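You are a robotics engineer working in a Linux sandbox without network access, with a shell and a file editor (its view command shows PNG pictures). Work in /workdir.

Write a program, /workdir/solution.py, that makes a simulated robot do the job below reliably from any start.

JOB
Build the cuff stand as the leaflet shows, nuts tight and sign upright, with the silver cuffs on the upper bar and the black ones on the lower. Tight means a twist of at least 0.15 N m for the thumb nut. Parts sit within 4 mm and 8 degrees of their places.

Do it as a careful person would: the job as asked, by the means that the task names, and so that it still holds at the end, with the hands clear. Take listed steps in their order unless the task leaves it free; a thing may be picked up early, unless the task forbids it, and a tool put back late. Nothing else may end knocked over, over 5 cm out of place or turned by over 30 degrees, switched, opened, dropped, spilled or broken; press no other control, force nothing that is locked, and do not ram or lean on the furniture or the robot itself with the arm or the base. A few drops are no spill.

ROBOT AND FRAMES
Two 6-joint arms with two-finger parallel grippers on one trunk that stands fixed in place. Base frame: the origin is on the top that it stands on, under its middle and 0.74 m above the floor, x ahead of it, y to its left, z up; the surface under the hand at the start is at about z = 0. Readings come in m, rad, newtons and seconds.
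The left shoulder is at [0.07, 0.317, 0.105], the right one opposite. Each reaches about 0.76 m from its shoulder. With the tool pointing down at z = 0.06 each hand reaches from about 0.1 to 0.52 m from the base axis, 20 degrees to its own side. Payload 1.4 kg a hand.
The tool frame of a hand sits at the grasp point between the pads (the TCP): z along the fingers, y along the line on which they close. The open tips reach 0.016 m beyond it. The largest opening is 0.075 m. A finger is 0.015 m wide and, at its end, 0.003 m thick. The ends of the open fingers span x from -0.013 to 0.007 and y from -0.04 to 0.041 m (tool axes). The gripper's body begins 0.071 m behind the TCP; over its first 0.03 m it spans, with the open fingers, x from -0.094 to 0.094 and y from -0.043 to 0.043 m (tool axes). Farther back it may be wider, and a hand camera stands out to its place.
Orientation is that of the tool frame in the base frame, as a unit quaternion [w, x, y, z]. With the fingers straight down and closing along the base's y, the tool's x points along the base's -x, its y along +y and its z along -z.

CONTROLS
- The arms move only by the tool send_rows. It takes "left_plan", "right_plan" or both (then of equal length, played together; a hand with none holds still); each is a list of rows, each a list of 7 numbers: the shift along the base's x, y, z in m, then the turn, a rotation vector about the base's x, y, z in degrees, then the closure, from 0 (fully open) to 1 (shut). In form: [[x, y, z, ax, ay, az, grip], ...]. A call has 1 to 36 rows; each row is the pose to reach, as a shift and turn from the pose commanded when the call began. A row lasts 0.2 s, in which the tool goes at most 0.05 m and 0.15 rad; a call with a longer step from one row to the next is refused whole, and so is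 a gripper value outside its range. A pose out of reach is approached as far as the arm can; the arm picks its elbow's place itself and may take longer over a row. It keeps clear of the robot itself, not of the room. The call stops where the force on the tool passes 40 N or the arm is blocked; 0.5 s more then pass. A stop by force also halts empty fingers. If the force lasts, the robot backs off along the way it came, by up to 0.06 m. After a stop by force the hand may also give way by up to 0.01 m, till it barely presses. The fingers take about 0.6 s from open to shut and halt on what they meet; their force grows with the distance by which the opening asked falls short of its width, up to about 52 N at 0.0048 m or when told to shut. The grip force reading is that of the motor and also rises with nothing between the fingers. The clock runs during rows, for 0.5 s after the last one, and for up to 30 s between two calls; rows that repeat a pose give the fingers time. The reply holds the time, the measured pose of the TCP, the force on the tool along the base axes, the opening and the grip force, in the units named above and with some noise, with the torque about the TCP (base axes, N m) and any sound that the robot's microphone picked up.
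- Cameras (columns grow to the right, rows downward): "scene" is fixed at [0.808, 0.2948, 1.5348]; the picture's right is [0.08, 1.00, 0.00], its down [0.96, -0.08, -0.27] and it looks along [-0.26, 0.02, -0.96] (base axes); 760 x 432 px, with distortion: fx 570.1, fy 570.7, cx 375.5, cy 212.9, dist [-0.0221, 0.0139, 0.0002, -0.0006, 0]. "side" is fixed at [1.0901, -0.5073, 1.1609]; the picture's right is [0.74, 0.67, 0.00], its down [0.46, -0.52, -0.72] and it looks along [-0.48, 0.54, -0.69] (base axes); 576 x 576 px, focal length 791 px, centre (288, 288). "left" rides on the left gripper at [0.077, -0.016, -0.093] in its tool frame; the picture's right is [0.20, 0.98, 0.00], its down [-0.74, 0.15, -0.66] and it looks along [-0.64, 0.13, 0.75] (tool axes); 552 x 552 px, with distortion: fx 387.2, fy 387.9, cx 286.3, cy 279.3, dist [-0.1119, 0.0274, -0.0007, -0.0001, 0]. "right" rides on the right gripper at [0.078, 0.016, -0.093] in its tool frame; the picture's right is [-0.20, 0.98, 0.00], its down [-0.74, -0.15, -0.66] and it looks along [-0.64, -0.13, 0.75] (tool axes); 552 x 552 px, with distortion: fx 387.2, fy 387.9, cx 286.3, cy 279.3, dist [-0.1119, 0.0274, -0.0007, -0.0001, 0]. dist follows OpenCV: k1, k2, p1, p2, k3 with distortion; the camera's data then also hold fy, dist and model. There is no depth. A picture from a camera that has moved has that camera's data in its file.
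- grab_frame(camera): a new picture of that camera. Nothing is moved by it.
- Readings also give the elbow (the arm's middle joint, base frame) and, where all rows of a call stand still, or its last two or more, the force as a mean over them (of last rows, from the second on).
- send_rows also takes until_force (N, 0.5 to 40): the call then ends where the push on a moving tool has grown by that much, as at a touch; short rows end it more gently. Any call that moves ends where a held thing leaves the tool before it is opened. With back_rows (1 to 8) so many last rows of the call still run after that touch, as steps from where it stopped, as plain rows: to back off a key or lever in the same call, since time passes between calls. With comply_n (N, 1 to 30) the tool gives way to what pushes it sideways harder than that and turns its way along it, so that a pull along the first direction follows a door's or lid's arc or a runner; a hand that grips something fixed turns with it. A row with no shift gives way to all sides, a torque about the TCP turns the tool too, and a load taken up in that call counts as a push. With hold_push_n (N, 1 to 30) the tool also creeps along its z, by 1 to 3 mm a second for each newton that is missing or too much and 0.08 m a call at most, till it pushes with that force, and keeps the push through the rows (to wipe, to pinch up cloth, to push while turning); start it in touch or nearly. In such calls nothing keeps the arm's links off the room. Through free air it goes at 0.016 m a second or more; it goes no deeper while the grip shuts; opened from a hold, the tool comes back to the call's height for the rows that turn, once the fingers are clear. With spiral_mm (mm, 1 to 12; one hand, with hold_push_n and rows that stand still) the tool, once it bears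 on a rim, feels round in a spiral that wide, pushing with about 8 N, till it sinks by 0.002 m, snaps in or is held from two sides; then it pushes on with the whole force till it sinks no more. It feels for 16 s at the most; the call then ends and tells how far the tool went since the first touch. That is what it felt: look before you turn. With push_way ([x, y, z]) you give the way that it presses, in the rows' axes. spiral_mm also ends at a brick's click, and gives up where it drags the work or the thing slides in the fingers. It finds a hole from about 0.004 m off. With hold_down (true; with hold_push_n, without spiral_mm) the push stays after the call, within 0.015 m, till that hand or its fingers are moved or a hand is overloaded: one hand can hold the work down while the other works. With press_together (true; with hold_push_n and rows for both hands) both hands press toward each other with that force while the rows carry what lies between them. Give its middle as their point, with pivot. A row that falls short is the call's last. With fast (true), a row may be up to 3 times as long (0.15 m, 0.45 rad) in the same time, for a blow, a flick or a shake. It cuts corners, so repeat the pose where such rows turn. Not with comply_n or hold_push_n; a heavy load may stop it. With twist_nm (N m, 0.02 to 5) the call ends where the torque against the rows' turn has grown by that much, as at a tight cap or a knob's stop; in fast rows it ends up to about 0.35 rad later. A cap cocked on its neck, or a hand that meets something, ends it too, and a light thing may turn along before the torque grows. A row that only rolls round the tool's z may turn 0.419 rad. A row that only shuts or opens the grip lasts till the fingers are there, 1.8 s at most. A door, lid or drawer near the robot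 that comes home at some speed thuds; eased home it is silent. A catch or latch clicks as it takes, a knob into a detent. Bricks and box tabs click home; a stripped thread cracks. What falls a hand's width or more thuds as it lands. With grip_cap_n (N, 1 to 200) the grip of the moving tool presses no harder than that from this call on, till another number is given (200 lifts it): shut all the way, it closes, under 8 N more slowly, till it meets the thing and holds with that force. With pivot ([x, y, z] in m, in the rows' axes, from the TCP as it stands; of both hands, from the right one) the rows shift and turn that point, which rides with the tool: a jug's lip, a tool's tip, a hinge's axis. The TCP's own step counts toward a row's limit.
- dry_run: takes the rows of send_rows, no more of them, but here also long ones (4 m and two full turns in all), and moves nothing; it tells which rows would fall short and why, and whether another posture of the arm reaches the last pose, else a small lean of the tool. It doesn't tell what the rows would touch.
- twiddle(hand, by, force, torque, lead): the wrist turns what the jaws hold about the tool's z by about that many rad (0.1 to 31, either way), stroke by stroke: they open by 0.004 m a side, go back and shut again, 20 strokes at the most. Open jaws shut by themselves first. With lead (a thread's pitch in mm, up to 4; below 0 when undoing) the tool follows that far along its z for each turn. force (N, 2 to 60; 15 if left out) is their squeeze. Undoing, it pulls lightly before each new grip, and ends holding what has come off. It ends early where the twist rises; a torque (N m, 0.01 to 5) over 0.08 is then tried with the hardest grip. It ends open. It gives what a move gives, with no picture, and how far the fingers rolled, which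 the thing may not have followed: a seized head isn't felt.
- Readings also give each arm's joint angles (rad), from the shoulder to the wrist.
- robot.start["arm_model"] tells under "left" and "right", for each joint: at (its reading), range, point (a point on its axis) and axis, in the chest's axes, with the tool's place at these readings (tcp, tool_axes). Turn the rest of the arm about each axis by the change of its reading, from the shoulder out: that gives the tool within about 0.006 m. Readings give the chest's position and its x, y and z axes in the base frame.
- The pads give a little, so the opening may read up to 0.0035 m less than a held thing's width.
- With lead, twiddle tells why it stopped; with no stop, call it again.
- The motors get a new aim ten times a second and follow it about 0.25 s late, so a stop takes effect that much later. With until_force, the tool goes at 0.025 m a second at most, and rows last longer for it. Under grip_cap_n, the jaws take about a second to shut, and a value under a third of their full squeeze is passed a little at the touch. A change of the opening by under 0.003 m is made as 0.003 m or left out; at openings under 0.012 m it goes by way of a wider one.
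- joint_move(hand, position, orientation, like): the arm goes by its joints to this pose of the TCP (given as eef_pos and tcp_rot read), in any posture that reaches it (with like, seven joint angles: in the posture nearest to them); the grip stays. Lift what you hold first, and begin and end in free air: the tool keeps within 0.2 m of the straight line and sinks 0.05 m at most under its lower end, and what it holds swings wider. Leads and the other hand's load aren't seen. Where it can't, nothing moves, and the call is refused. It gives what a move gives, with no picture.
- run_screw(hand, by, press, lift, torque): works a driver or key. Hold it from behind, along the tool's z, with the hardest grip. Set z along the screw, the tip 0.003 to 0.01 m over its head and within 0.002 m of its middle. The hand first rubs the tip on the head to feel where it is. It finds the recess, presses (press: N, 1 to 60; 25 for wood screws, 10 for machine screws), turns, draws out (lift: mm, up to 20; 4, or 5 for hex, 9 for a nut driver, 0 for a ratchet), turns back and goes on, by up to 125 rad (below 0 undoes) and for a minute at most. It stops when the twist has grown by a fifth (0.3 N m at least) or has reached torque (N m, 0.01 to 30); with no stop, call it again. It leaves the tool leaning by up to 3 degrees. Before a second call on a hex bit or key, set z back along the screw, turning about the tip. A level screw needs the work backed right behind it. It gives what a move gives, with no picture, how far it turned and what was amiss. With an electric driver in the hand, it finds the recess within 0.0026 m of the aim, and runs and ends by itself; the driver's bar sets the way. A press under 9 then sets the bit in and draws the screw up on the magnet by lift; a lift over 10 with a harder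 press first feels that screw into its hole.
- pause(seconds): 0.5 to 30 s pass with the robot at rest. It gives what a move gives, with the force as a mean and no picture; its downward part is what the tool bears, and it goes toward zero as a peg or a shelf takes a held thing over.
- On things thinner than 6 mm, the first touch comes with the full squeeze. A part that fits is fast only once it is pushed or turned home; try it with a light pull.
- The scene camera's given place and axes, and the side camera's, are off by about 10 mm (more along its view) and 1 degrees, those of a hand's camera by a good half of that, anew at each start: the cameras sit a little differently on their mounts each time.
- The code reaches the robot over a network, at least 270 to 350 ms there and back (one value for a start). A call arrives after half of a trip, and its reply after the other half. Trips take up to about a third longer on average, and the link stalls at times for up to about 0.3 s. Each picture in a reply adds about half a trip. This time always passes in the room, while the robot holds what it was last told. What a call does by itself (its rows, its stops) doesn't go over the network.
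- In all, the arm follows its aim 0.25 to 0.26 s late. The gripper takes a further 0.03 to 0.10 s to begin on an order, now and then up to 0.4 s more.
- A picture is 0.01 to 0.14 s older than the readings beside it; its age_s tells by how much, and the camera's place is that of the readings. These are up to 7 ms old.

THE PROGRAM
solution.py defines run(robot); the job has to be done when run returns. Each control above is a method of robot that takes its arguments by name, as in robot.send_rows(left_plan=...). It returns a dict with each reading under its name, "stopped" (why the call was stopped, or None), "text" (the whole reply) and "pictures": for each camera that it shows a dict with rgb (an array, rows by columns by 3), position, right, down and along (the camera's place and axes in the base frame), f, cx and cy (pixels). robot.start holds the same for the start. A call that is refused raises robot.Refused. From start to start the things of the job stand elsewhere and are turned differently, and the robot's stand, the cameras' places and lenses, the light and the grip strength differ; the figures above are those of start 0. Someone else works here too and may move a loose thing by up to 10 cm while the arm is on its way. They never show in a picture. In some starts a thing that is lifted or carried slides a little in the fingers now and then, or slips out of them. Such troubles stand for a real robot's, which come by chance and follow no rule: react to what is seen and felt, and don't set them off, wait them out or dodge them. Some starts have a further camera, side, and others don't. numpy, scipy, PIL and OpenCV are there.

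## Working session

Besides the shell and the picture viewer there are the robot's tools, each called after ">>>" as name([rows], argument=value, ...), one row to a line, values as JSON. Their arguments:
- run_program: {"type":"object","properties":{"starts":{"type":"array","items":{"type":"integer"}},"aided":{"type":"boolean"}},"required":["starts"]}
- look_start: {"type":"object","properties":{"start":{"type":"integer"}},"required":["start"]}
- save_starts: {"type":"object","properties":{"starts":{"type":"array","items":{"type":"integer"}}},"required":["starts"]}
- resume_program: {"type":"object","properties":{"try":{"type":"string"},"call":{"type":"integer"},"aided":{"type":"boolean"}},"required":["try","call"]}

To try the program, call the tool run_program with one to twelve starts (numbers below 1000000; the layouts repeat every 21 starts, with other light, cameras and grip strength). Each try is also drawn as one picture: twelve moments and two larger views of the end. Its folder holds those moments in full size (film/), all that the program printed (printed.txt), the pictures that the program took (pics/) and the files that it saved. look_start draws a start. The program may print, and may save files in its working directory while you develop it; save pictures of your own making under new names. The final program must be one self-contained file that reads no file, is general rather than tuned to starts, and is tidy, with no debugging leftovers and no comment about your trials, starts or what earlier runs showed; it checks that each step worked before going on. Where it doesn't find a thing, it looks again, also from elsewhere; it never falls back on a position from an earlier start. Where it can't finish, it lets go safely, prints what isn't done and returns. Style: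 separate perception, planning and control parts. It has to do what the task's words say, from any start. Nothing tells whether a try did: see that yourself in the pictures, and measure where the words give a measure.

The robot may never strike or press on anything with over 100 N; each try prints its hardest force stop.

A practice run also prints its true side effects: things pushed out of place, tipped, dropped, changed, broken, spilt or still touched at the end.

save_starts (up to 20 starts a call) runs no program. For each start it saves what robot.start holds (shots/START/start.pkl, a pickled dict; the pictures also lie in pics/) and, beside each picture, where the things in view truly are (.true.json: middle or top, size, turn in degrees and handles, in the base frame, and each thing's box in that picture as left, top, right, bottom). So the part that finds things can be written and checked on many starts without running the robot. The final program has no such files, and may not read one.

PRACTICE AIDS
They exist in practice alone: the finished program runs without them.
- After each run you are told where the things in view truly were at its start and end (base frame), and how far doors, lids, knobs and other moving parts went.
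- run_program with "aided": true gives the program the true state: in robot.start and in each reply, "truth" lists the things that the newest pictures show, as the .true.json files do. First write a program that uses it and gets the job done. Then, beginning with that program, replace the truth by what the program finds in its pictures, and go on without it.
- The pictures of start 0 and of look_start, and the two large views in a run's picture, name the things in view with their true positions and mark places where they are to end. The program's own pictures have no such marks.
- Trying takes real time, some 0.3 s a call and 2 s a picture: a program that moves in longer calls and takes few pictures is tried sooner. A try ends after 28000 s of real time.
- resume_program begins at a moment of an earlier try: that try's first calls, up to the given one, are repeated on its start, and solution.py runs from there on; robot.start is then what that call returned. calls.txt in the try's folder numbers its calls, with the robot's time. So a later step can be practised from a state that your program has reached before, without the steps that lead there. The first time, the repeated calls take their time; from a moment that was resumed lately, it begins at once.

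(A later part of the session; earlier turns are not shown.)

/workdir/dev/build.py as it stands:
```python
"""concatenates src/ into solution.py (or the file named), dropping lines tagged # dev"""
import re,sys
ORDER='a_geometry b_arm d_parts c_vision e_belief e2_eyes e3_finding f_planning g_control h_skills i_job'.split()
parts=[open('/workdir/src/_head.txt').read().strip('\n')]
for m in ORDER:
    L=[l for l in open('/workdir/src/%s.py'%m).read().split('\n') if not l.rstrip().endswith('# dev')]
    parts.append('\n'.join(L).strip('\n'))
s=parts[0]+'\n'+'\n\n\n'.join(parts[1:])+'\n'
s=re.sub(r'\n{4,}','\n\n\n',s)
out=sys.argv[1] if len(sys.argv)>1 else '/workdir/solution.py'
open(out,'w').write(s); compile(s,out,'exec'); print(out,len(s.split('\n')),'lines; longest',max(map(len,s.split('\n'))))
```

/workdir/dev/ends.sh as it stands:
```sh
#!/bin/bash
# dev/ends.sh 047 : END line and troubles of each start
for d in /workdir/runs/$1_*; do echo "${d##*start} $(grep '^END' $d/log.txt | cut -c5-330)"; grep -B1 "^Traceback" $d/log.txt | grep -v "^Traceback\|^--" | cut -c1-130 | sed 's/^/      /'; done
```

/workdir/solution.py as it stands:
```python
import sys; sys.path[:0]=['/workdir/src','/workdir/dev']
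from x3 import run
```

>>> run_program(starts=[147,148,150,152,153,154,156,157,160,162,166,167], aided=true)

```text
start 147: the program ran to its end; ended at 1675 s after 676 calls; force stops 0; side effects: none; picture: runs/049_start147/film.png
truly, at the start (base frame, m): stand base middle [0.247, 0.296, 0.022], turned 7.0 degrees; short post middle [0.313, 0.571, 0.019], turned -63.0 degrees; velvet bar middle [0.166, 0.052, 0.027], turned 84.0 degrees; black polish cuff middle [0.45, -0.063, 0.04], turned 140.0 degrees; black polish cuff middle [0.453, 0.029, 0.04], turned 91.0 degrees; tall post middle [0.242, 0.613, 0.019], turned -7.0 degrees; velvet bar middle [0.394, 0.102, 0.032], turned 6.0 degrees; silver cuff middle [0.483, 0.523, 0.04], turned 90.0 degrees; silver cuff middle [0.513, 0.716, 0.04], turned -57.0 degrees; cream sign middle [0.454, 0.414, 0.037], turned 91.0 degrees; thumb nut middle [0.518, 0.427, 0.015], turned -145.0 degrees; thumb nut middle [0.428, 0.189, 0.015], turned -6.0 degrees; cuff stand leaflet middle [0.072, 0.639, 0.133], turned 89.0 degrees; boxed cuff middle [0.235, -0.345, 0.034], turned 180.0 degrees; boxed cuff middle [0.235, -0.44, 0.034], turned 180.0 degrees; green work board middle [0.36, 0.343, 0.005], turned 91.0 degrees
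truly, at the end (base frame, m): stand base middle [0.34, 0.315, 0.022], turned -41.0 degrees; short post middle [0.325, 0.299, 0.084], turned 50.0 degrees; velvet bar middle [0.374, 0.354, 0.203], turned 138.0 degrees; black polish cuff middle [0.285, 0.335, 0.113], turned 137.0 degrees; black polish cuff middle [0.367, 0.261, 0.113], turned 138.0 degrees; tall post middle [0.374, 0.354, 0.126], turned -42.0 degrees; velvet bar middle [0.325, 0.299, 0.118], turned -42.0 degrees; silver cuff middle [0.416, 0.316, 0.198], turned -42.0 degrees; silver cuff middle [0.335, 0.39, 0.198], turned 138.0 degrees; cream sign middle [0.298, 0.266, 0.047], turned -41.0 degrees; thumb nut middle [0.325, 0.299, 0.147], turned 178.0 degrees; thumb nut middle [0.374, 0.354, 0.232], turned 160.0 degrees; boxed cuff middle [0.235, -0.345, 0.034], turned 180.0 degrees; boxed cuff middle [0.235, -0.44, 0.034], turned 180.0 degrees
DONE troubles 4 True

start 148: the program ran to its end; ended at 1456 s after 600 calls; force stops 0; side effects: none; picture: runs/049_start148/film.png
truly, at the start (base frame, m): stand base middle [0.345, 0.4, 0.022], turned 90.0 degrees; short post middle [0.36, 0.629, 0.019], turned -72.0 degrees; velvet bar middle [0.211, 0.303, 0.027], turned -89.0 degrees; black polish cuff middle [0.525, 0.229, 0.04], turned 14.0 degrees; black polish cuff middle [0.279, 0.044, 0.04], turned 94.0 degrees; tall post middle [0.29, 0.671, 0.019], turned -19.0 degrees; velvet bar middle [0.39, 0.13, 0.032], turned 90.0 degrees; silver cuff middle [0.428, 0.781, 0.04], turned -44.0 degrees; silver cuff middle [0.526, 0.774, 0.04], turned -141.0 degrees; cream sign middle [0.5, 0.47, 0.037], turned 90.0 degrees; thumb nut middle [0.464, 0.307, 0.015], turned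 -63.0 degrees; thumb nut middle [0.557, 0.135, 0.015], turned -125.0 degrees; boxed cuff middle [0.285, -0.295, 0.034], turned 180.0 degrees; green work board middle [0.405, 0.4, 0.005], turned 90.0 degrees; boxed cuff middle [0.285, -0.39, 0.034], turned 180.0 degrees; sign holder middle [0.5, 0.47, 0.016], turned 90.0 degrees
truly, at the end (base frame, m): stand base middle [0.359, 0.394, 0.022], turned -21.0 degrees; short post middle [0.351, 0.373, 0.084], turned -22.0 degrees; velvet bar middle [0.377, 0.442, 0.203], turned 158.0 degrees; black polish cuff middle [0.299, 0.393, 0.113], turned -21.0 degrees; black polish cuff middle [0.405, 0.352, 0.113], turned 159.0 degrees; tall post middle [0.377, 0.442, 0.126], turned -23.0 degrees; velvet bar middle [0.351, 0.373, 0.118], turned 159.0 degrees; silver cuff middle [0.327, 0.462, 0.198], turned -22.0 degrees; silver cuff middle [0.43, 0.422, 0.198], turned 158.0 degrees; cream sign middle [0.336, 0.336, 0.048], turned -21.0 degrees; thumb nut middle [0.351, 0.373, 0.147], turned -93.0 degrees; thumb nut middle [0.377, 0.442, 0.232], turned -32.0 degrees; boxed cuff middle [0.285, -0.295, 0.034], turned 180.0 degrees; boxed cuff middle [0.285, -0.39, 0.034], turned 180.0 degrees
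DONE troubles 0 True

start 150: the program ran to its end; ended at 1381 s after 573 calls; force stops 0; side effects: none; picture: runs/049_start150/film.png
truly, at the start (base frame, m): stand base middle [0.295, 0.35, 0.022], turned 90.0 degrees; short post middle [0.31, 0.579, 0.019], turned -75.0 degrees; velvet bar middle [0.212, 0.126, 0.032], turned 131.0 degrees; black polish cuff middle [0.457, 0.167, 0.04], turned -151.0 degrees; black polish cuff middle [0.505, 0.332, 0.04], turned -174.0 degrees; tall post middle [0.24, 0.621, 0.019], turned -18.0 degrees; velvet bar middle [0.45, -0.019, 0.032], turned -161.0 degrees; silver cuff middle [0.449, 0.523, 0.04], turned -10.0 degrees; silver cuff middle [0.479, 0.681, 0.04], turned 133.0 degrees; cream sign middle [0.45, 0.42, 0.037], turned 90.0 degrees; thumb nut middle [0.341, 0.101, 0.015], turned -57.0 degrees; thumb nut middle [0.399, 0.247, 0.015], turned 89.0 degrees; green work board middle [0.355, 0.35, 0.005], turned 90.0 degrees; sign holder middle [0.45, 0.42, 0.016], turned 90.0 degrees; boxed cuff middle [0.235, -0.345, 0.034], turned 180.0 degrees; boxed cuff middle [0.235, -0.44, 0.034], turned 180.0 degrees
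truly, at the end (base frame, m): stand base middle [0.327, 0.325, 0.022], turned -137.0 degrees; short post middle [0.312, 0.341, 0.084], turned -47.0 degrees; velvet bar middle [0.312, 0.341, 0.118], turned -137.0 degrees; black polish cuff middle [0.352, 0.379, 0.113], turned -137.0 degrees; black polish cuff middle [0.272, 0.303, 0.113], turned -137.0 degrees; tall post middle [0.363, 0.287, 0.126], turned 42.0 degrees; velvet bar middle [0.363, 0.287, 0.203], turned -137.0 degrees; silver cuff middle [0.404, 0.325, 0.198], turned 43.0 degrees; silver cuff middle [0.323, 0.251, 0.198], turned 44.0 degrees; cream sign middle [0.283, 0.372, 0.047], turned 43.0 degrees; thumb nut middle [0.363, 0.287, 0.232], turned -50.0 degrees; thumb nut middle [0.312, 0.341, 0.147], turned -40.0 degrees; boxed cuff middle [0.235, -0.345, 0.034], turned 180.0 degrees; boxed cuff middle [0.235, -0.44, 0.034], turned 180.0 degrees
DONE troubles 0 True

start 152: the program ran to its end; ended at 1647 s after 675 calls; force stops 0; side effects: none; picture: runs/049_start152/film.png
truly, at the start (base frame, m): stand base middle [0.243, 0.305, 0.022], turned 177.0 degrees; short post middle [0.31, 0.579, 0.019], turned -57.0 degrees; velvet bar middle [0.25, 0.08, 0.032], turned 90.0 degrees; black polish cuff middle [0.425, 0.192, 0.04], turned 36.0 degrees; black polish cuff middle [0.446, -0.039, 0.04], turned 165.0 degrees; tall post middle [0.24, 0.621, 0.019], turned -4.0 degrees; velvet bar middle [0.347, -0.007, 0.032], turned -101.0 degrees; silver cuff middle [0.378, 0.517, 0.04], turned 125.0 degrees; silver cuff middle [0.546, 0.396, 0.036], turned 169.0 degrees; cream sign middle [0.45, 0.42, 0.037], turned 90.0 degrees; thumb nut middle [0.338, 0.439, 0.015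], turned -105.0 degrees; thumb nut middle [0.519, 0.564, 0.015], turned -57.0 degrees; cuff stand leaflet middle [0.014, 0.653, 0.133], turned 87.0 degrees; boxed cuff middle [0.235, -0.345, 0.034], turned 180.0 degrees; boxed cuff middle [0.235, -0.44, 0.034], turned 180.0 degrees; green work board middle [0.355, 0.35, 0.005], turned 90.0 degrees
truly, at the end (base frame, m): stand base middle [0.345, 0.302, 0.022], turned -152.0 degrees; short post middle [0.334, 0.321, 0.084], turned -61.0 degrees; velvet bar middle [0.334, 0.321, 0.118], turned -153.0 degrees; black polish cuff middle [0.385, 0.347, 0.113], turned 27.0 degrees; black polish cuff middle [0.286, 0.296, 0.113], turned -153.0 degrees; tall post middle [0.369, 0.255, 0.126], turned 26.0 degrees; velvet bar middle [0.369, 0.255, 0.203], turned 30.0 degrees; silver cuff middle [0.321, 0.227, 0.198], turned 31.0 degrees; silver cuff middle [0.417, 0.284, 0.198], turned 31.0 degrees; cream sign middle [0.316, 0.358, 0.048], turned 28.0 degrees; thumb nut middle [0.369, 0.255, 0.232], turned -161.0 degrees; thumb nut middle [0.334, 0.321, 0.147], turned -168.0 degrees; boxed cuff middle [0.235, -0.345, 0.034], turned 180.0 degrees; boxed cuff middle [0.235, -0.44, 0.034], turned 180.0 degrees
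DONE troubles 2 True

start 153: the program ran to its end; ended at 1470 s after 590 calls; force stops 0; side effects: none; picture: runs/049_start153/film.png
truly, at the start (base frame, m): stand base middle [0.302, 0.299, 0.022], turned 90.0 degrees; short post middle [0.317, 0.528, 0.019], turned -75.0 degrees; velvet bar middle [0.174, 0.049, 0.028], turned 95.0 degrees; black polish cuff middle [0.503, 0.12, 0.04], turned -110.0 degrees; black polish cuff middle [0.492, -0.028, 0.04], turned -156.0 degrees; tall post middle [0.248, 0.57, 0.019], turned -16.0 degrees; velvet bar middle [0.364, -0.074, 0.032], turned 101.0 degrees; silver cuff middle [0.44, 0.446, 0.04], turned -88.0 degrees; silver cuff middle [0.409, 0.623, 0.04], turned -51.0 degrees; cream sign middle [0.457, 0.369, 0.037], turned 90.0 degrees; thumb nut middle [0.482, 0.056, 0.015], turned -101.0 degrees; thumb nut middle [0.438, 0.063, 0.015], turned 94.0 degrees; cuff stand leaflet middle [0.035, 0.686, 0.133], turned 97.0 degrees; boxed cuff middle [0.235, -0.345, 0.034], turned 180.0 degrees; boxed cuff middle [0.235, -0.44, 0.034], turned 180.0 degrees; sign holder middle [0.457, 0.369, 0.016], turned 90.0 degrees
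truly, at the end (base frame, m): stand base middle [0.341, 0.227, 0.022], turned -60.0 degrees; short post middle [0.322, 0.216, 0.084], turned -59.0 degrees; velvet bar middle [0.386, 0.253, 0.203], turned 122.0 degrees; black polish cuff middle [0.349, 0.169, 0.113], turned -60.0 degrees; black polish cuff middle [0.295, 0.264, 0.113], turned -60.0 degrees; tall post middle [0.386, 0.253, 0.126], turned -62.0 degrees; velvet bar middle [0.322, 0.216, 0.118], turned 120.0 degrees; silver cuff middle [0.358, 0.299, 0.198], turned -58.0 degrees; silver cuff middle [0.416, 0.205, 0.198], turned -59.0 degrees; cream sign middle [0.287, 0.195, 0.048], turned -60.0 degrees; thumb nut middle [0.322, 0.216, 0.147], turned -94.0 degrees; thumb nut middle [0.386, 0.253, 0.232], turned 69.0 degrees; boxed cuff middle [0.235, -0.345, 0.034], turned 180.0 degrees; boxed cuff middle [0.235, -0.44, 0.034], turned 180.0 degrees; sign holder middle [0.457, 0.369, 0.016], turned 90.0 degrees
DONE troubles 1 True

start 154: the program ran to its end; ended at 1389 s after 572 calls; force stops 0; side effects: none; picture: runs/049_start154/film.png
truly, at the start (base frame, m): stand base middle [0.256, 0.388, 0.022], turned -77.0 degrees; short post middle [0.26, 0.629, 0.019], turned -73.0 degrees; velvet bar middle [0.174, 0.138, 0.032], turned -94.0 degrees; black polish cuff middle [0.366, 0.172, 0.04], turned 23.0 degrees; black polish cuff middle [0.389, -0.006, 0.04], turned 153.0 degrees; tall post middle [0.19, 0.671, 0.019], turned -15.0 degrees; velvet bar middle [0.29, 0.13, 0.032], turned 90.0 degrees; silver cuff middle [0.469, 0.607, 0.04], turned 21.0 degrees; silver cuff middle [0.366, 0.669, 0.04], turned 99.0 degrees; cream sign middle [0.4, 0.47, 0.037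], turned 90.0 degrees; thumb nut middle [0.484, 0.301, 0.011], turned -5.0 degrees; thumb nut middle [0.3, 0.558, 0.015], turned 23.0 degrees; cuff stand leaflet middle [-0.009, 0.648, 0.133], turned 87.0 degrees; boxed cuff middle [0.185, -0.295, 0.034], turned 180.0 degrees; green work board middle [0.305, 0.4, 0.005], turned 90.0 degrees; boxed cuff middle [0.185, -0.39, 0.034], turned 180.0 degrees
truly, at the end (base frame, m): stand base middle [0.323, 0.36, 0.022], turned -30.0 degrees; short post middle [0.312, 0.34, 0.084], turned -29.0 degrees; velvet bar middle [0.349, 0.405, 0.203], turned -29.0 degrees; black polish cuff middle [0.264, 0.368, 0.113], turned -30.0 degrees; black polish cuff middle [0.361, 0.312, 0.113], turned 150.0 degrees; tall post middle [0.349, 0.405, 0.126], turned -32.0 degrees; velvet bar middle [0.312, 0.34, 0.118], turned 150.0 degrees; silver cuff middle [0.398, 0.377, 0.198], turned -29.0 degrees; silver cuff middle [0.301, 0.432, 0.198], turned 151.0 degrees; cream sign middle [0.293, 0.305, 0.048], turned -30.0 degrees; thumb nut middle [0.312, 0.34, 0.147], turned 68.0 degrees; thumb nut middle [0.349, 0.405, 0.232], turned 85.0 degrees; boxed cuff middle [0.185, -0.295, 0.034], turned 180.0 degrees; boxed cuff middle [0.185, -0.39, 0.034], turned 180.0 degrees
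DONE troubles 1 True

start 156: the program ran to its end; ended at 1631 s after 668 calls; force stops 0; side effects: none; picture: runs/049_start156/film.png
truly, at the start (base frame, m): stand base middle [0.296, 0.358, 0.022], turned 90.0 degrees; short post middle [0.31, 0.586, 0.019], turned -71.0 degrees; velvet bar middle [0.164, 0.127, 0.027], turned 93.0 degrees; black polish cuff middle [0.504, 0.212, 0.04], turned 173.0 degrees; black polish cuff middle [0.41, 0.031, 0.04], turned 165.0 degrees; tall post middle [0.24, 0.629, 0.019], turned -18.0 degrees; velvet bar middle [0.343, 0.088, 0.032], turned 90.0 degrees; silver cuff middle [0.418, 0.584, 0.04], turned -121.0 degrees; silver cuff middle [0.306, 0.739, 0.04], turned 162.0 degrees; cream sign middle [0.451, 0.429, 0.037], turned 90.0 degrees; thumb nut middle [0.534, 0.089, 0.012], turned 60.0 degrees; thumb nut middle [0.413, 0.237, 0.015], turned 150.0 degrees; green work board middle [0.356, 0.358, 0.005], turned 90.0 degrees; sign holder middle [0.451, 0.429, 0.016], turned 90.0 degrees; boxed cuff middle [0.235, -0.345, 0.034], turned 180.0 degrees
truly, at the end (base frame, m): stand base middle [0.33, 0.355, 0.022], turned -41.0 degrees; short post middle [0.315, 0.338, 0.084], turned -42.0 degrees; velvet bar middle [0.364, 0.394, 0.203], turned -42.0 degrees; black polish cuff middle [0.356, 0.302, 0.113], turned 137.0 degrees; black polish cuff middle [0.273, 0.375, 0.113], turned -41.0 degrees; tall post middle [0.364, 0.394, 0.126], turned -43.0 degrees; velvet bar middle [0.315, 0.338, 0.118], turned 139.0 degrees; silver cuff middle [0.406, 0.356, 0.198], turned 138.0 degrees; silver cuff middle [0.324, 0.43, 0.198], turned 137.0 degrees; cream sign middle [0.287, 0.306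, 0.047], turned -41.0 degrees; thumb nut middle [0.315, 0.338, 0.147], turned 136.0 degrees; thumb nut middle [0.364, 0.394, 0.232], turned -125.0 degrees; boxed cuff middle [0.235, -0.345, 0.034], turned 180.0 degrees
DONE troubles 2 True

start 157: the program ran to its end; ended at 1538 s after 666 calls; force stops 0; side effects: none; picture: runs/049_start157/film.png
truly, at the start (base frame, m): stand base middle [0.249, 0.336, 0.022], turned 90.0 degrees; short post middle [0.266, 0.564, 0.019], turned -71.0 degrees; velvet bar middle [0.203, 0.066, 0.032], turned 90.0 degrees; black polish cuff middle [0.412, 0.152, 0.04], turned -179.0 degrees; black polish cuff middle [0.294, 0.188, 0.04], turned -78.0 degrees; tall post middle [0.196, 0.607, 0.019], turned -15.0 degrees; velvet bar middle [0.276, -0.021, 0.032], turned 97.0 degrees; silver cuff middle [0.407, 0.613, 0.04], turned -89.0 degrees; silver cuff middle [0.439, 0.726, 0.04], turned 50.0 degrees; cream sign middle [0.405, 0.405, 0.037], turned 90.0 degrees; thumb nut middle [0.392, 0.074, 0.015], turned -179.0 degrees; thumb nut middle [0.302, 0.483, 0.015], turned -17.0 degrees; sign holder middle [0.405, 0.405, 0.016], turned 90.0 degrees; green work board middle [0.309, 0.335, 0.005], turned 90.0 degrees; boxed cuff middle [0.185, -0.345, 0.034], turned 180.0 degrees; boxed cuff middle [0.185, -0.44, 0.034], turned 180.0 degrees
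truly, at the end (base frame, m): stand base middle [0.342, 0.304, 0.022], turned -34.0 degrees; short post middle [0.33, 0.286, 0.084], turned -32.0 degrees; velvet bar middle [0.371, 0.347, 0.203], turned 145.0 degrees; black polish cuff middle [0.286, 0.318, 0.113], turned 142.0 degrees; black polish cuff middle [0.375, 0.253, 0.113], turned -36.0 degrees; tall post middle [0.371, 0.347, 0.126], turned -32.0 degrees; velvet bar middle [0.33, 0.286, 0.118], turned 144.0 degrees; silver cuff middle [0.418, 0.315, 0.198], turned 145.0 degrees; silver cuff middle [0.327, 0.378, 0.198], turned -35.0 degrees; cream sign middle [0.307, 0.252, 0.048], turned -34.0 degrees; thumb nut middle [0.33, 0.286, 0.147], turned 129.0 degrees; thumb nut middle [0.371, 0.347, 0.232], turned -15.0 degrees; boxed cuff middle [0.185, -0.345, 0.034], turned 180.0 degrees; boxed cuff middle [0.185, -0.44, 0.034], turned 180.0 degrees
DONE troubles 1 True

start 160: the program ran to its end; ended at 1531 s after 649 calls; force stops 0; side effects: none; picture: runs/049_start160/film.png
truly, at the start (base frame, m): stand base middle [0.348, 0.412, 0.022], turned 91.0 degrees; short post middle [0.361, 0.64, 0.019], turned -73.0 degrees; velvet bar middle [0.336, 0.086, 0.032], turned 90.0 degrees; black polish cuff middle [0.524, 0.191, 0.04], turned -94.0 degrees; black polish cuff middle [0.535, 0.094, 0.04], turned -34.0 degrees; tall post middle [0.29, 0.682, 0.019], turned -15.0 degrees; velvet bar middle [0.396, 0.142, 0.032], turned 91.0 degrees; silver cuff middle [0.423, 0.725, 0.04], turned 158.0 degrees; silver cuff middle [0.473, 0.822, 0.04], turned 37.0 degrees; cream sign middle [0.502, 0.483, 0.037], turned 91.0 degrees; thumb nut middle [0.557, 0.272, 0.015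], turned 175.0 degrees; thumb nut middle [0.462, 0.282, 0.015], turned 133.0 degrees; boxed cuff middle [0.285, -0.295, 0.034], turned 180.0 degrees; green work board middle [0.408, 0.412, 0.005], turned 91.0 degrees; boxed cuff middle [0.285, -0.39, 0.034], turned 180.0 degrees; sign holder middle [0.502, 0.483, 0.016], turned 91.0 degrees
truly, at the end (base frame, m): stand base middle [0.336, 0.434, 0.022], turned -98.0 degrees; short post middle [0.315, 0.437, 0.084], turned 84.0 degrees; velvet bar middle [0.388, 0.427, 0.203], turned -98.0 degrees; black polish cuff middle [0.306, 0.38, 0.113], turned -98.0 degrees; black polish cuff middle [0.323, 0.491, 0.113], turned 82.0 degrees; tall post middle [0.388, 0.427, 0.126], turned 83.0 degrees; velvet bar middle [0.315, 0.437, 0.118], turned -98.0 degrees; silver cuff middle [0.381, 0.372, 0.198], turned 82.0 degrees; silver cuff middle [0.396, 0.483, 0.198], turned 83.0 degrees; cream sign middle [0.274, 0.443, 0.048], turned 82.0 degrees; thumb nut middle [0.315, 0.437, 0.147], turned -129.0 degrees; thumb nut middle [0.388, 0.427, 0.232], turned 132.0 degrees; boxed cuff middle [0.285, -0.295, 0.034], turned 180.0 degrees; boxed cuff middle [0.285, -0.39, 0.034], turned 180.0 degrees
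DONE troubles 0 True

start 162: the program ran to its end; ended at 1604 s after 686 calls; force stops 0; side effects: none; picture: runs/049_start162/film.png
truly, at the start (base frame, m): stand base middle [0.298, 0.399, 0.022], turned 90.0 degrees; short post middle [0.313, 0.628, 0.019], turned -77.0 degrees; velvet bar middle [0.166, 0.291, 0.027], turned 89.0 degrees; black polish cuff middle [0.525, 0.226, 0.04], turned -111.0 degrees; black polish cuff middle [0.523, 0.138, 0.04], turned 29.0 degrees; tall post middle [0.242, 0.67, 0.019], turned -28.0 degrees; velvet bar middle [0.356, 0.172, 0.032], turned -165.0 degrees; silver cuff middle [0.455, 0.77, 0.04], turned 137.0 degrees; silver cuff middle [0.527, 0.585, 0.04], turned 18.0 degrees; cream sign middle [0.453, 0.47, 0.037], turned 90.0 degrees; thumb nut middle [0.402, 0.266, 0.015], turned -121.0 degrees; thumb nut middle [0.538, 0.456, 0.011], turned -26.0 degrees; green work board middle [0.358, 0.399, 0.005], turned 90.0 degrees; boxed cuff middle [0.235, -0.295, 0.034], turned 180.0 degrees; boxed cuff middle [0.235, -0.39, 0.034], turned 180.0 degrees; sign holder middle [0.453, 0.47, 0.016], turned 90.0 degrees
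truly, at the end (base frame, m): stand base middle [0.333, 0.394, 0.022], turned -39.0 degrees; short post middle [0.32, 0.377, 0.084], turned -41.0 degrees; velvet bar middle [0.319, 0.377, 0.118], turned -41.0 degrees; black polish cuff middle [0.361, 0.341, 0.113], turned -41.0 degrees; black polish cuff middle [0.274, 0.416, 0.113], turned -42.0 degrees; tall post middle [0.366, 0.434, 0.126], turned -39.0 degrees; velvet bar middle [0.366, 0.434, 0.203], turned 140.0 degrees; silver cuff middle [0.408, 0.399, 0.198], turned 140.0 degrees; silver cuff middle [0.325, 0.469, 0.198], turned -40.0 degrees; cream sign middle [0.294, 0.345, 0.048], turned -39.0 degrees; thumb nut middle [0.366, 0.434, 0.232], turned 19.0 degrees; thumb nut middle [0.32, 0.377, 0.147], turned 119.0 degrees; boxed cuff middle [0.235, -0.295, 0.034], turned 180.0 degrees; boxed cuff middle [0.235, -0.39, 0.034], turned 180.0 degrees
DONE troubles 2 False

start 166: the program ran to its end; ended at 1372 s after 555 calls; force stops 0; side effects: none; picture: runs/049_start166/film.png
truly, at the start (base frame, m): stand base middle [0.295, 0.35, 0.022], turned 90.0 degrees; short post middle [0.31, 0.579, 0.019], turned -73.0 degrees; velvet bar middle [0.213, 0.105, 0.032], turned 105.0 degrees; black polish cuff middle [0.49, 0.138, 0.04], turned 1.0 degrees; black polish cuff middle [0.404, 0.047, 0.04], turned -5.0 degrees; tall post middle [0.24, 0.621, 0.019], turned -14.0 degrees; velvet bar middle [0.34, 0.08, 0.032], turned 90.0 degrees; silver cuff middle [0.379, 0.528, 0.04], turned -35.0 degrees; silver cuff middle [0.508, 0.55, 0.04], turned 166.0 degrees; cream sign middle [0.45, 0.42, 0.037], turned 90.0 degrees; thumb nut middle [0.519, 0.36, 0.015], turned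 -161.0 degrees; thumb nut middle [0.503, -0.003, 0.015], turned 33.0 degrees; green work board middle [0.355, 0.35, 0.005], turned 90.0 degrees; sign holder middle [0.45, 0.42, 0.016], turned 90.0 degrees; boxed cuff middle [0.235, -0.345, 0.034], turned 180.0 degrees; boxed cuff middle [0.235, -0.44, 0.034], turned 180.0 degrees
truly, at the end (base frame, m): stand base middle [0.339, 0.343, 0.022], turned -36.0 degrees; short post middle [0.326, 0.325, 0.084], turned 54.0 degrees; velvet bar middle [0.326, 0.325, 0.118], turned 143.0 degrees; black polish cuff middle [0.281, 0.359, 0.113], turned -37.0 degrees; black polish cuff middle [0.37, 0.292, 0.113], turned -37.0 degrees; tall post middle [0.37, 0.385, 0.126], turned -37.0 degrees; velvet bar middle [0.37, 0.384, 0.203], turned 143.0 degrees; silver cuff middle [0.326, 0.418, 0.198], turned -37.0 degrees; silver cuff middle [0.414, 0.351, 0.198], turned 143.0 degrees; cream sign middle [0.302, 0.292, 0.048], turned -36.0 degrees; thumb nut middle [0.37, 0.385, 0.232], turned 116.0 degrees; thumb nut middle [0.326, 0.325, 0.147], turned 75.0 degrees; boxed cuff middle [0.235, -0.345, 0.034], turned 180.0 degrees; boxed cuff middle [0.235, -0.44, 0.034], turned 180.0 degrees
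DONE troubles 0 True

start 167: the program ran to its end; ended at 1586 s after 691 calls; force stops 0; side effects: none; picture: runs/049_start167/film.png
truly, at the start (base frame, m): stand base middle [0.306, 0.349, 0.022], turned 180.0 degrees; short post middle [0.31, 0.629, 0.019], turned -77.0 degrees; velvet bar middle [0.219, 0.068, 0.032], turned 115.0 degrees; black polish cuff middle [0.458, 0.227, 0.04], turned 37.0 degrees; black polish cuff middle [0.502, 0.008, 0.04], turned -47.0 degrees; tall post middle [0.24, 0.671, 0.019], turned -8.0 degrees; velvet bar middle [0.34, 0.13, 0.032], turned 90.0 degrees; silver cuff middle [0.517, 0.55, 0.04], turned 12.0 degrees; silver cuff middle [0.424, 0.773, 0.04], turned 59.0 degrees; cream sign middle [0.45, 0.47, 0.037], turned 90.0 degrees; thumb nut middle [0.488, 0.148, 0.015], turned -136.0 degrees; thumb nut middle [0.515, 0.398, 0.015], turned 19.0 degrees; green work board middle [0.355, 0.4, 0.005], turned 90.0 degrees; boxed cuff middle [0.235, -0.295, 0.034], turned 180.0 degrees; boxed cuff middle [0.235, -0.39, 0.034], turned 180.0 degrees; sign holder middle [0.45, 0.47, 0.016], turned 90.0 degrees
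truly, at the end (base frame, m): stand base middle [0.289, 0.419, 0.022], turned -98.0 degrees; short post middle [0.267, 0.422, 0.084], turned 83.0 degrees; velvet bar middle [0.34, 0.412, 0.203], turned -99.0 degrees; black polish cuff middle [0.26, 0.369, 0.113], turned 82.0 degrees; black polish cuff middle [0.275, 0.478, 0.113], turned 82.0 degrees; tall post middle [0.34, 0.412, 0.126], turned 83.0 degrees; velvet bar middle [0.267, 0.422, 0.118], turned -98.0 degrees; silver cuff middle [0.332, 0.358, 0.198], turned 81.0 degrees; silver cuff middle [0.349, 0.467, 0.198], turned 81.0 degrees; cream sign middle [0.227, 0.429, 0.048], turned 82.0 degrees; thumb nut middle [0.267, 0.422, 0.147], turned -124.0 degrees; thumb nut middle [0.34, 0.412, 0.232], turned 105.0 degrees; boxed cuff middle [0.235, -0.295, 0.034], turned 180.0 degrees; boxed cuff middle [0.235, -0.39, 0.034], turned 180.0 degrees
DONE troubles 1 True
```

```bash
cd /workdir && bash dev/ends.sh 049 | cut -c1-330; for d in runs/049_*; do echo ${d: -3} $(grep "^skew\|STEP upper nut" $d/log.txt | sed -E 's/==== STEP upper nut/||/; s/skew ([^ ]*) ([^ ]*) \[.*, (.*)\]/(\1 \2 T\3)/'); done
```

```text
147 DONE True sign(0.4 -1.3 -1.0|0 5) lbar(-0.8 0.3 -0.0|-1 0) ubar(0.1 -0.2 0.0|-1 0) lnut(-0.8 0.3 -0.1|0 0) unut(0.1 -0.2 -0.1|0 0) S(0.7 -1.3 0.0|-1 0) S(3.0 1.4 0.0|-1 2) B(-0.2 -0.8 0.0|-1 4) B(1.4 1.2 0.0|-2 1)
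      making room: the silver cuff lies otherwise than it seemed
      tall post: the arm was stopped (stopped in row 6 (left hand): the held thing left the tool; the commanded pose is now the measured
      second black cuff: the arm was stopped (stopped in row 5 (left hand): the held thing left the tool; the commanded pose is now the 
      second black cuff: the arm was stopped (stopped in row 1 (left hand): the held thing left the tool; the commanded pose is now the 
148 DONE True sign(-0.7 0.8 0.0|0 2) lbar(0.1 -0.3 -0.0|0 0) ubar(-0.4 -0.7 0.0|-1 0) lnut(0.1 -0.3 -0.1|0 0) unut(-0.4 -0.7 -0.1|0 0) S(0.2 -0.4 0.0|-1 3) S(1.8 0.1 0.0|-1 1) B(2.0 -0.5 0.0|0 4) B(0.3 -0.2 0.0|0 6)
150 DONE True sign(0.1 -1.2 -1.0|0 5) lbar(0.1 0.3 -0.0|0 0) ubar(-0.4 0.4 0.0|0 0) lnut(0.1 0.3 -0.1|0 0) unut(-0.4 0.4 -0.1|0 0) S(-2.6 -0.6 0.0|1 3) S(-0.3 0.6 0.0|0 5) B(-0.8 0.8 0.0|0 3) B(0.9 -0.2 0.0|0 1)
152 DONE True sign(-0.7 0.1 0.0|0 0) lbar(0.8 0.3 -0.0|-1 0) ubar(0.9 0.8 0.0|2 0) lnut(0.8 0.3 -0.1|0 0) unut(0.9 0.8 -0.1|0 0) S(0.4 3.0 0.0|3 4) S(0.9 -2.3 0.0|3 2) B(-1.1 -0.2 0.0|-1 1) B(-0.4 1.2 0.0|-1 1)
      second silver cuff: the arm was stopped (stopped in row 9 (left hand): the held thing left the tool; the commanded pose is now the
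      second silver cuff: the fingers did not close on the silver cuff
153 DONE True sign(0.7 0.4 0.0|0 0) lbar(0.0 0.2 -0.0|0 0) ubar(-0.0 0.0 0.0|2 0) lnut(0.0 0.2 -0.1|0 0) unut(-0.0 0.0 -0.1|0 0) S(0.6 2.0 0.0|1 4) S(2.1 -1.2 0.0|2 0) B(-1.8 0.1 0.0|0 4) B(1.0 0.9 0.0|0 4)
      tall post: the arm was stopped (stopped in row 5 (left hand): the held thing left the tool; the commanded pose is now the measured
154 DONE True sign(1.5 0.6 0.0|0 2) lbar(0.5 -0.6 -0.0|0 0) ubar(0.0 0.0 0.0|1 0) lnut(0.5 -0.6 -0.1|0 0) unut(0.0 0.0 -0.1|0 0) S(0.5 0.3 0.0|1 1) S(0.9 -0.6 0.0|1 4) B(0.9 -0.4 0.0|0 4) B(0.9 -0.4 0.0|0 3)
      placing the base: the arm was stopped (stopped in row 7 (left hand): the held thing left the tool; the commanded pose is now the m
156 DONE True sign(-0.3 -2.0 -1.0|0 5) lbar(-0.2 -0.5 -0.0|0 0) ubar(0.1 -0.2 0.0|-1 0) lnut(-0.2 -0.5 -0.1|0 0) unut(0.1 -0.2 -0.1|0 0) S(0.7 -1.3 0.0|-1 1) S(2.3 0.7 0.0|-2 2) B(-1.6 -0.7 0.0|-2 0) B(-0.1 -0.1 0.0|0 2)
      finding the parts: a nut is nowhere to be found
      making room: the silver cuff seems to have been moved
157 DONE True sign(0.1 0.5 0.0|0 0) lbar(0.1 0.6 -0.0|-2 0) ubar(-0.0 -0.1 0.0|-1 0) lnut(0.1 0.6 -0.1|0 0) unut(-0.0 -0.1 -0.1|0 0) S(0.9 -0.3 0.0|-1 2) S(2.2 1.0 0.0|-1 2) B(-0.1 -1.6 0.0|-2 4) B(1.7 2.5 0.0|-4 1)
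      first silver cuff: the silver cuff seems to have been moved
160 DONE True sign(-0.3 0.6 0.0|0 0) lbar(-0.0 1.0 -0.0|0 0) ubar(-0.3 0.5 0.0|0 0) lnut(-0.0 1.0 -0.1|0 0) unut(-0.3 0.5 -0.1|0 0) S(-0.9 1.2 0.0|0 3) S(-0.9 0.6 0.0|1 1) B(1.6 0.0 0.0|0 5) B(1.4 1.4 0.0|0 1)
162 DONE False sign(0.5 0.6 0.0|0 0) lbar(-0.2 0.2 -0.0|-2 0) ubar(0.5 -0.1 0.0|-1 0) lnut(0.6 0.8 -0.1|0 0) unut(0.5 -0.1 -0.1|0 0) S(-0.9 -0.9 0.0|-1 4) S(2.6 1.3 0.0|-1 4) B(-0.9 -1.4 0.0|-2 1) !B(-3.7 2.2 0.0|-3 1)
      upper nut: the nut seems to have been moved
      second silver cuff: the silver cuff does not slide on
166 DONE True sign(0.0 0.2 0.0|0 0) lbar(0.1 -0.0 -0.0|-1 0) ubar(1.0 -0.6 0.0|-1 0) lnut(0.1 -0.0 -0.1|0 0) unut(0.4 0.3 -0.1|0 0) S(-0.0 -1.4 0.0|-1 1) S(1.4 1.1 0.0|-1 1) B(-0.9 -0.8 0.0|-1 1) B(-0.3 1.1 0.0|-1 1)
167 DONE True sign(-1.3 0.4 0.0|0 0) lbar(0.1 -0.0 -0.0|0 0) ubar(-0.2 -0.5 0.0|-1 0) lnut(0.1 -0.0 -0.1|0 0) unut(-0.2 -0.5 -0.1|0 0) S(-1.6 -0.9 0.0|-1 4) S(0.1 0.8 0.0|-1 3) B(-2.5 0.4 0.0|0 4) B(-0.5 0.1 0.0|0 4)
      short post: the bar seems to have been moved
147 (1.9 -5.3 T0.13) (7.2 -0.7 T-0.09) || (2.8 -3.3 T0.07) (6.2 -0.9 T-0.05)
148 (1.9 -3.0 T0.21) (4.9 -0.8 T-0.05) || (1.4 -1.5 T0.09) (2.9 -0.8 T-0.07)
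150 (1.9 -3.4 T0.08) (5.3 -0.5 T-0.09) || (1.8 -2.9 T0.15) (4.6 -0.9 T-0.03)
152 (2.6 -4.9 T0.23) (7.5 -1.1 T-0.08) (8.6 -0.3 T-0.07) || (1.9 0.7 T0.12)
153 (2.1 -4.1 T0.14) (6.2 -1.1 T-0.03) (7.3 0.3 T-0.06) || (1.8 1.0 T0.04) (0.8 0.6 T0.39)
154 (1.6 -3.7 T0.04) (5.3 -1.0 T-0.09) || (1.4 -0.1 T0.02)
156 (1.6 -3.1 T0.12) (4.7 -0.6 T-0.03) || (2.3 -2.1 T0.09) (4.4 -1.0 T-0.06)
157 (2.4 -7.7 T0.24) (8.9 -2.0 T-0.07) || (2.4 -5.8 T0.16) (8.2 -0.7 T-0.12)
160 (2.2 -5.7 T0.14) (7.9 -1.1 T-0.04) || (2.1 -4.3 T0.08) (6.4 -1.0 T-0.06)
162 (2.4 -3.7 T0.2) (6.1 -0.8 T0.0) || (1.8 -3.7 T0.11) (5.4 -0.7 T-0.1)
166 (2.2 -4.4 T0.24) (6.6 -0.6 T-0.02) || (1.9 -3.6 T0.13) (5.5 -1.0 T-0.01)
167 (2.2 -3.9 T0.15) (6.1 -1.3 T0.0) (7.4 -0.0 T-0.05) || (2.5 -5.9 T0.12) (8.4 -1.1 T-0.1)
```

```bash
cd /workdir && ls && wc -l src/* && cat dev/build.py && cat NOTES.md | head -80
```

```text
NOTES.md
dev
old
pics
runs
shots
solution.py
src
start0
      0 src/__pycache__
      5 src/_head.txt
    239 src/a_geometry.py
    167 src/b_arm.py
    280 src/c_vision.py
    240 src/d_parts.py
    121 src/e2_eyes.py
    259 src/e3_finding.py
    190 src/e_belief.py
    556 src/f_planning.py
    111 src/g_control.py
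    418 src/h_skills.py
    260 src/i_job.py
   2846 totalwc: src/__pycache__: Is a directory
```

```bash
cd /workdir && cat src/i_job.py
```

```text
from h_skills import *  # dev


# ----------------------------------------------------------------------------------------------
# The job. Each step can be begun again after trouble, and goes on from how things then stand
# ----------------------------------------------------------------------------------------------

TRIES = 6
LOOKOUTS = [(0.3, -0.22, 0), (0.3, 0.28, 0), (0.33, 0.03, 0)]  # spots to look toward, from the arm's foot
PLACE_TOLERANCE, TURN_TOLERANCE = 0.004, 8 * DEG


class Job(Worker):
    def __init__(self, robot):
        super().__init__(robot)
        self.first_picture = Picture(robot.start['pictures']['scene'])
        self.fitted = {'base': self.belief.base}

    # Knowing where things are

    def survey(self):
        self.scout.search(self.first_picture, self.belief.scene)
        posture = self.hand.posture
        self.hand.follow([np.r_[max(posture[0], -20 * DEG), posture[1:]]], pace=0.6)
        self.take_stock()

    def take_stock(self):
        """Makes sure of where each loose thing lies, looking from place after place for what is missing."""
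        belief, scout = self.belief, self.scout
        self.confirm_sighted()
        scout.mistakes = []
        for strictness, lookout in itertools.product((1, 0.55), LOOKOUTS):
            for body in scout.missing():
                body.fallen |= strictness < 1
            if scout.missing():
                self.look_toward(belief.arm.foot + lookout, 0.3)
                scout.search(scout.scene_picture(), belief.scene, strictness)
                scout.search(self.eyes.picture, belief.camera, strictness)
                self.confirm_sighted()
        for body in scout.missing():
            if body is not belief.holder or belief.sign.parent is body:
                raise Trouble(f'a {body.name} is nowhere to be found')

    def confirm_sighted(self):
        """Takes a closer look at all that was only sighted; at the base first, which tells the arm's errors best."""
        belief = self.belief
        while belief.base.state != MISSING:
            waiting = [body for body in belief.stock if body.state == SIGHTED]
            if not waiting:
                break
            body = min(waiting, key=lambda body: (body is not belief.base, apart(belief.where(body), self.hand.T)[0]))
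            for distance in (0.22, 0.19):
                if body.state == SIGHTED:
                    self.look_at(body, distance)
                    self.recognise(body)
            if body.state == SIGHTED:
                self.scout.give_up_on(body)
            for other in waiting if belief.base.state == SURE else []:
                close = other.state == SIGHTED and apart(belief.where(other), belief.where(belief.camera))[0] < 0.3
                if close and self.eyes.share_in_view(other) > 0.85:
                    self.recognise(other)
        for body in belief.stock:
            if body.fallen and body.kind.rolls and body.state == SURE:
                body.fallen = False
                self.look_at(body, 0.17, along=2 * belief.where(body)[:3, 0])
                self.eyes.see_lying(body)

    def recognise(self, body):
        sign, before = self.belief.sign, self.belief.snapshot()
        if self.eyes.recognise(body) and (sign.parent is not body or body.kind is BASE or self.eyes.see(sign)):
            body.state = SURE
            self.scout.drop_doubles(body)
        else:
            self.belief.restore(before)

    def loose(self, kind):
        return [body for body in self.belief.things() if body.kind is kind and body not in self.fitted.values()]

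    # Getting ready

    def place_base(self):
        planner = self.planner
        for _ in range(4):
            self.take_stock()
            if planner.handy(self.belief.base.T):
                return
            plan = planner.base_move()
            if plan.grasp:
                return self.carry_base(plan)
            self.drag_base(planner.base_drag())
        raise Trouble('there is no way to turn the base')

    def shift_part(self, body, plan):
        self.take(body, plan.grasp)
        self.set_down(plan.way)
        self.confirm_sighted()

    def make_room(self):
        """Lays aside the parts that are hard to get at, or will be once the stand has grown."""
        base, planner = self.belief.base, self.planner
        self.take_stock()
        last_steps = {step.kind: (ways, built) for step, ways, built in imagined(base.T) if step.kind is not SIGN}
        for kind, (ways, built) in last_steps.items():
            for body in self.loose(kind):
                later = planner.room(body).plus(built)
                if planner.take_strain(body, later) > 5:
                    plan = planner.regrasp(kind, body.T, ways, planner.room(body), later)
                    plan = plan if plan.cost < 7 else min(plan, planner.rescue(body, later), key=lambda plan: plan.cost)
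                    print('aside', body.name, planner.take_strain(body, later), plan.cost)  # dev
                    if plan.grasp:
                        self.shift_part(body, plan)

    # The leaflet's steps

    def fetch(self, step):
        """Takes up a part for the step in a grasp that serves it, if need be by laying it down once."""
        belief, planner = self.belief, self.planner
        for turn_count in range(4):
            self.take_stock()
            ways = [belief.where(self.fitted[step.seat]) @ step.way @ twin for twin in step.kind.twins]
            parts = [(body, belief.where(body), planner.room(body)) for body in self.loose(step.kind)]
            plan, body = best_of((planner.transfer(step.kind, T, ways, room), body) for body, T, room in parts)
            print('direct', plan.cost)  # dev
            if step.kind is not SIGN and plan.cost > 4 + 3 * turn_count:
                detour, other = best_of((planner.regrasp(step.kind, T, ways, room, room), body) for body, T, room in parts)
                print('detour', detour.cost)  # dev
                if not (plan.grasp or detour.grasp):
                    detour, other = best_of((planner.rescue(body, room), body) for body, _, room in parts)
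                    print('detour rescue', detour.cost)  # dev
                if detour.cost + 1 < plan.cost:
                    self.shift_part(other, detour)
                    continue
            if plan.grasp:
                return self.take(body, plan.grasp)
            break
        raise Trouble(f'there is no way to take the {step.name}')

    def put_on(self, step):
        seat = self.fitted[step.seat]
        if not (self.held and self.held.kind is step.kind):
            self.fetch(step)
        self.check_grip()
        way = self.way_on(seat, step.way)
        try:
            (self.slide_on if isinstance(step.kind, Cuff) else self.insert)(seat, way)
            if step.kind is NUT:
                self.start_thread(seat, way)
        except Trouble:
            on_its_way = np.linalg.norm(self.shortfall(seat, way[3])) < apart(way[1], way[3])[0] + 0.002
            if not (on_its_way and self.has_lost_part()):
                raise
        self.leave_on(step)

    def leave_on(self, step):
        self.fitted[step.name] = self.held
        self.let_go(step.way[-1], step.kind.play, self.fitted[step.seat])

    def misfit(self, step):
        """How far a fitted part is seen to be from its place, as a share of what the job allows."""
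        body, seat = self.fitted[step.name], self.fitted[step.seat]
        for distance in (None, 0.17, 0.22):
            if distance:
                self.look_at(body, distance)
            self.look_at_seat(seat, 0.5)
            if self.eyes.share_in_view(body) > 0.2 and self.eyes.see(body, spread((6, 6, 8), 8)):
                break
        else:
            self.scout.give_up_on(self.fitted.pop(step.name))
            body.fallen = True
            raise Trouble(f'the {step.name} is not on the stand')
        body.state, off = SURE, motion_between(step.way[-1], body.T)
        print('fitted', off * np.repeat([1000, 57.3], 3))  # dev
        if isinstance(step.kind, Cuff):
            return max(abs(off[0]) / PLACE_TOLERANCE, abs(off[3]) / TURN_TOLERANCE)
        if np.hypot(*off[:2]) > 0.006:
            self.belief.attach(self.fitted.pop(step.name), None)
            raise Trouble(f'the {step.name} has missed its place')
        return 0.0 if step.kind is NUT else off[2] / PLACE_TOLERANCE

    def adjust(self, step):
        """Takes hold of a part that sits amiss, and puts it right."""
        belief, body, seat = self.belief, self.fitted[step.name], self.fitted[step.seat]
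        if step.kind is SIGN:
            del self.fitted[step.name]
            return self.put_on(step)
        ways = [belief.where(seat) @ step.way[-2:]]
        plan = self.planner.transfer(step.kind, belief.where(body), ways, self.planner.room(body))
        if not plan.grasp:
            raise Trouble(f'the {step.name} sits amiss and is out of reach')
        self.grab(body, plan.grasp)
        try:
            self.sight_in(seat, 0.5)
            self.hang(seat, step.way) if isinstance(step.kind, Cuff) else self.push_home(seat, step.way[-1])
        finally:
            self.leave_on(step)

    def fit(self, step):
        if step.name not in self.fitted:
            self.put_on(step)
        for allowed in (0.65, 0.65, 1.0):
            if self.misfit(step) < allowed:
                break
            self.adjust(step)
        else:
            raise Trouble(f'the {step.name} does not sit right')
        if step.kind is NUT:
            self.screw_down(self.fitted[step.name], self.fitted[step.seat])

    def inspect(self):
        """Looks once more at the parts that no nut holds, and puts right what has shifted."""
        for step in LEAFLET[::-1]:
            if step.kind is SIGN or isinstance(step.kind, Cuff):
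                self.fit(step)

    # The whole

    def steps(self):
        return [('finding the parts', self.survey), ('placing the base', self.place_base), ('making room', self.make_room),
                *((step.name, functools.partial(self.fit, step)) for step in LEAFLET), ('last check', self.inspect)]

    def recover(self):
        self.back_out()
        try:
            self.confirm_sighted()
            self.put_back()
        except Trouble:
            self.back_out()

    def attempt(self, name, action):
        """Tries a step till it has worked; tells whether it has."""
        for count in range(TRIES):
            try:
                if count:
                    self.recover()
                action()
                return True
            except Trouble as trouble:
                print(f'{name}: {trouble}')
                import traceback, sys; traceback.print_exc(file=sys.stdout)  # dev
        return False

    def withdraw(self):
        """Frees the hand and raises it, well away from the stand."""
        self.recover()
        base = self.belief.base
        right_of_arm = base.T is not None and base.T[1, 3] < self.belief.arm.foot[1]
        self.travel(np.r_[(-35 if right_of_arm else 45) * DEG, Router.RAISED[1:]])

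    def do(self):
        """Does the job as far as it can; gives the names of the steps that are not done."""
        steps = self.steps()
        while steps and self.attempt(*steps[0]):
            del steps[0]
        self.attempt('withdrawing', self.withdraw)
        return [name for name, _ in steps]


def run(robot):
    undone = Job(robot).do()
    print('Not done: ' + ', '.join(undone) if undone else 'The cuff stand is built.')
```

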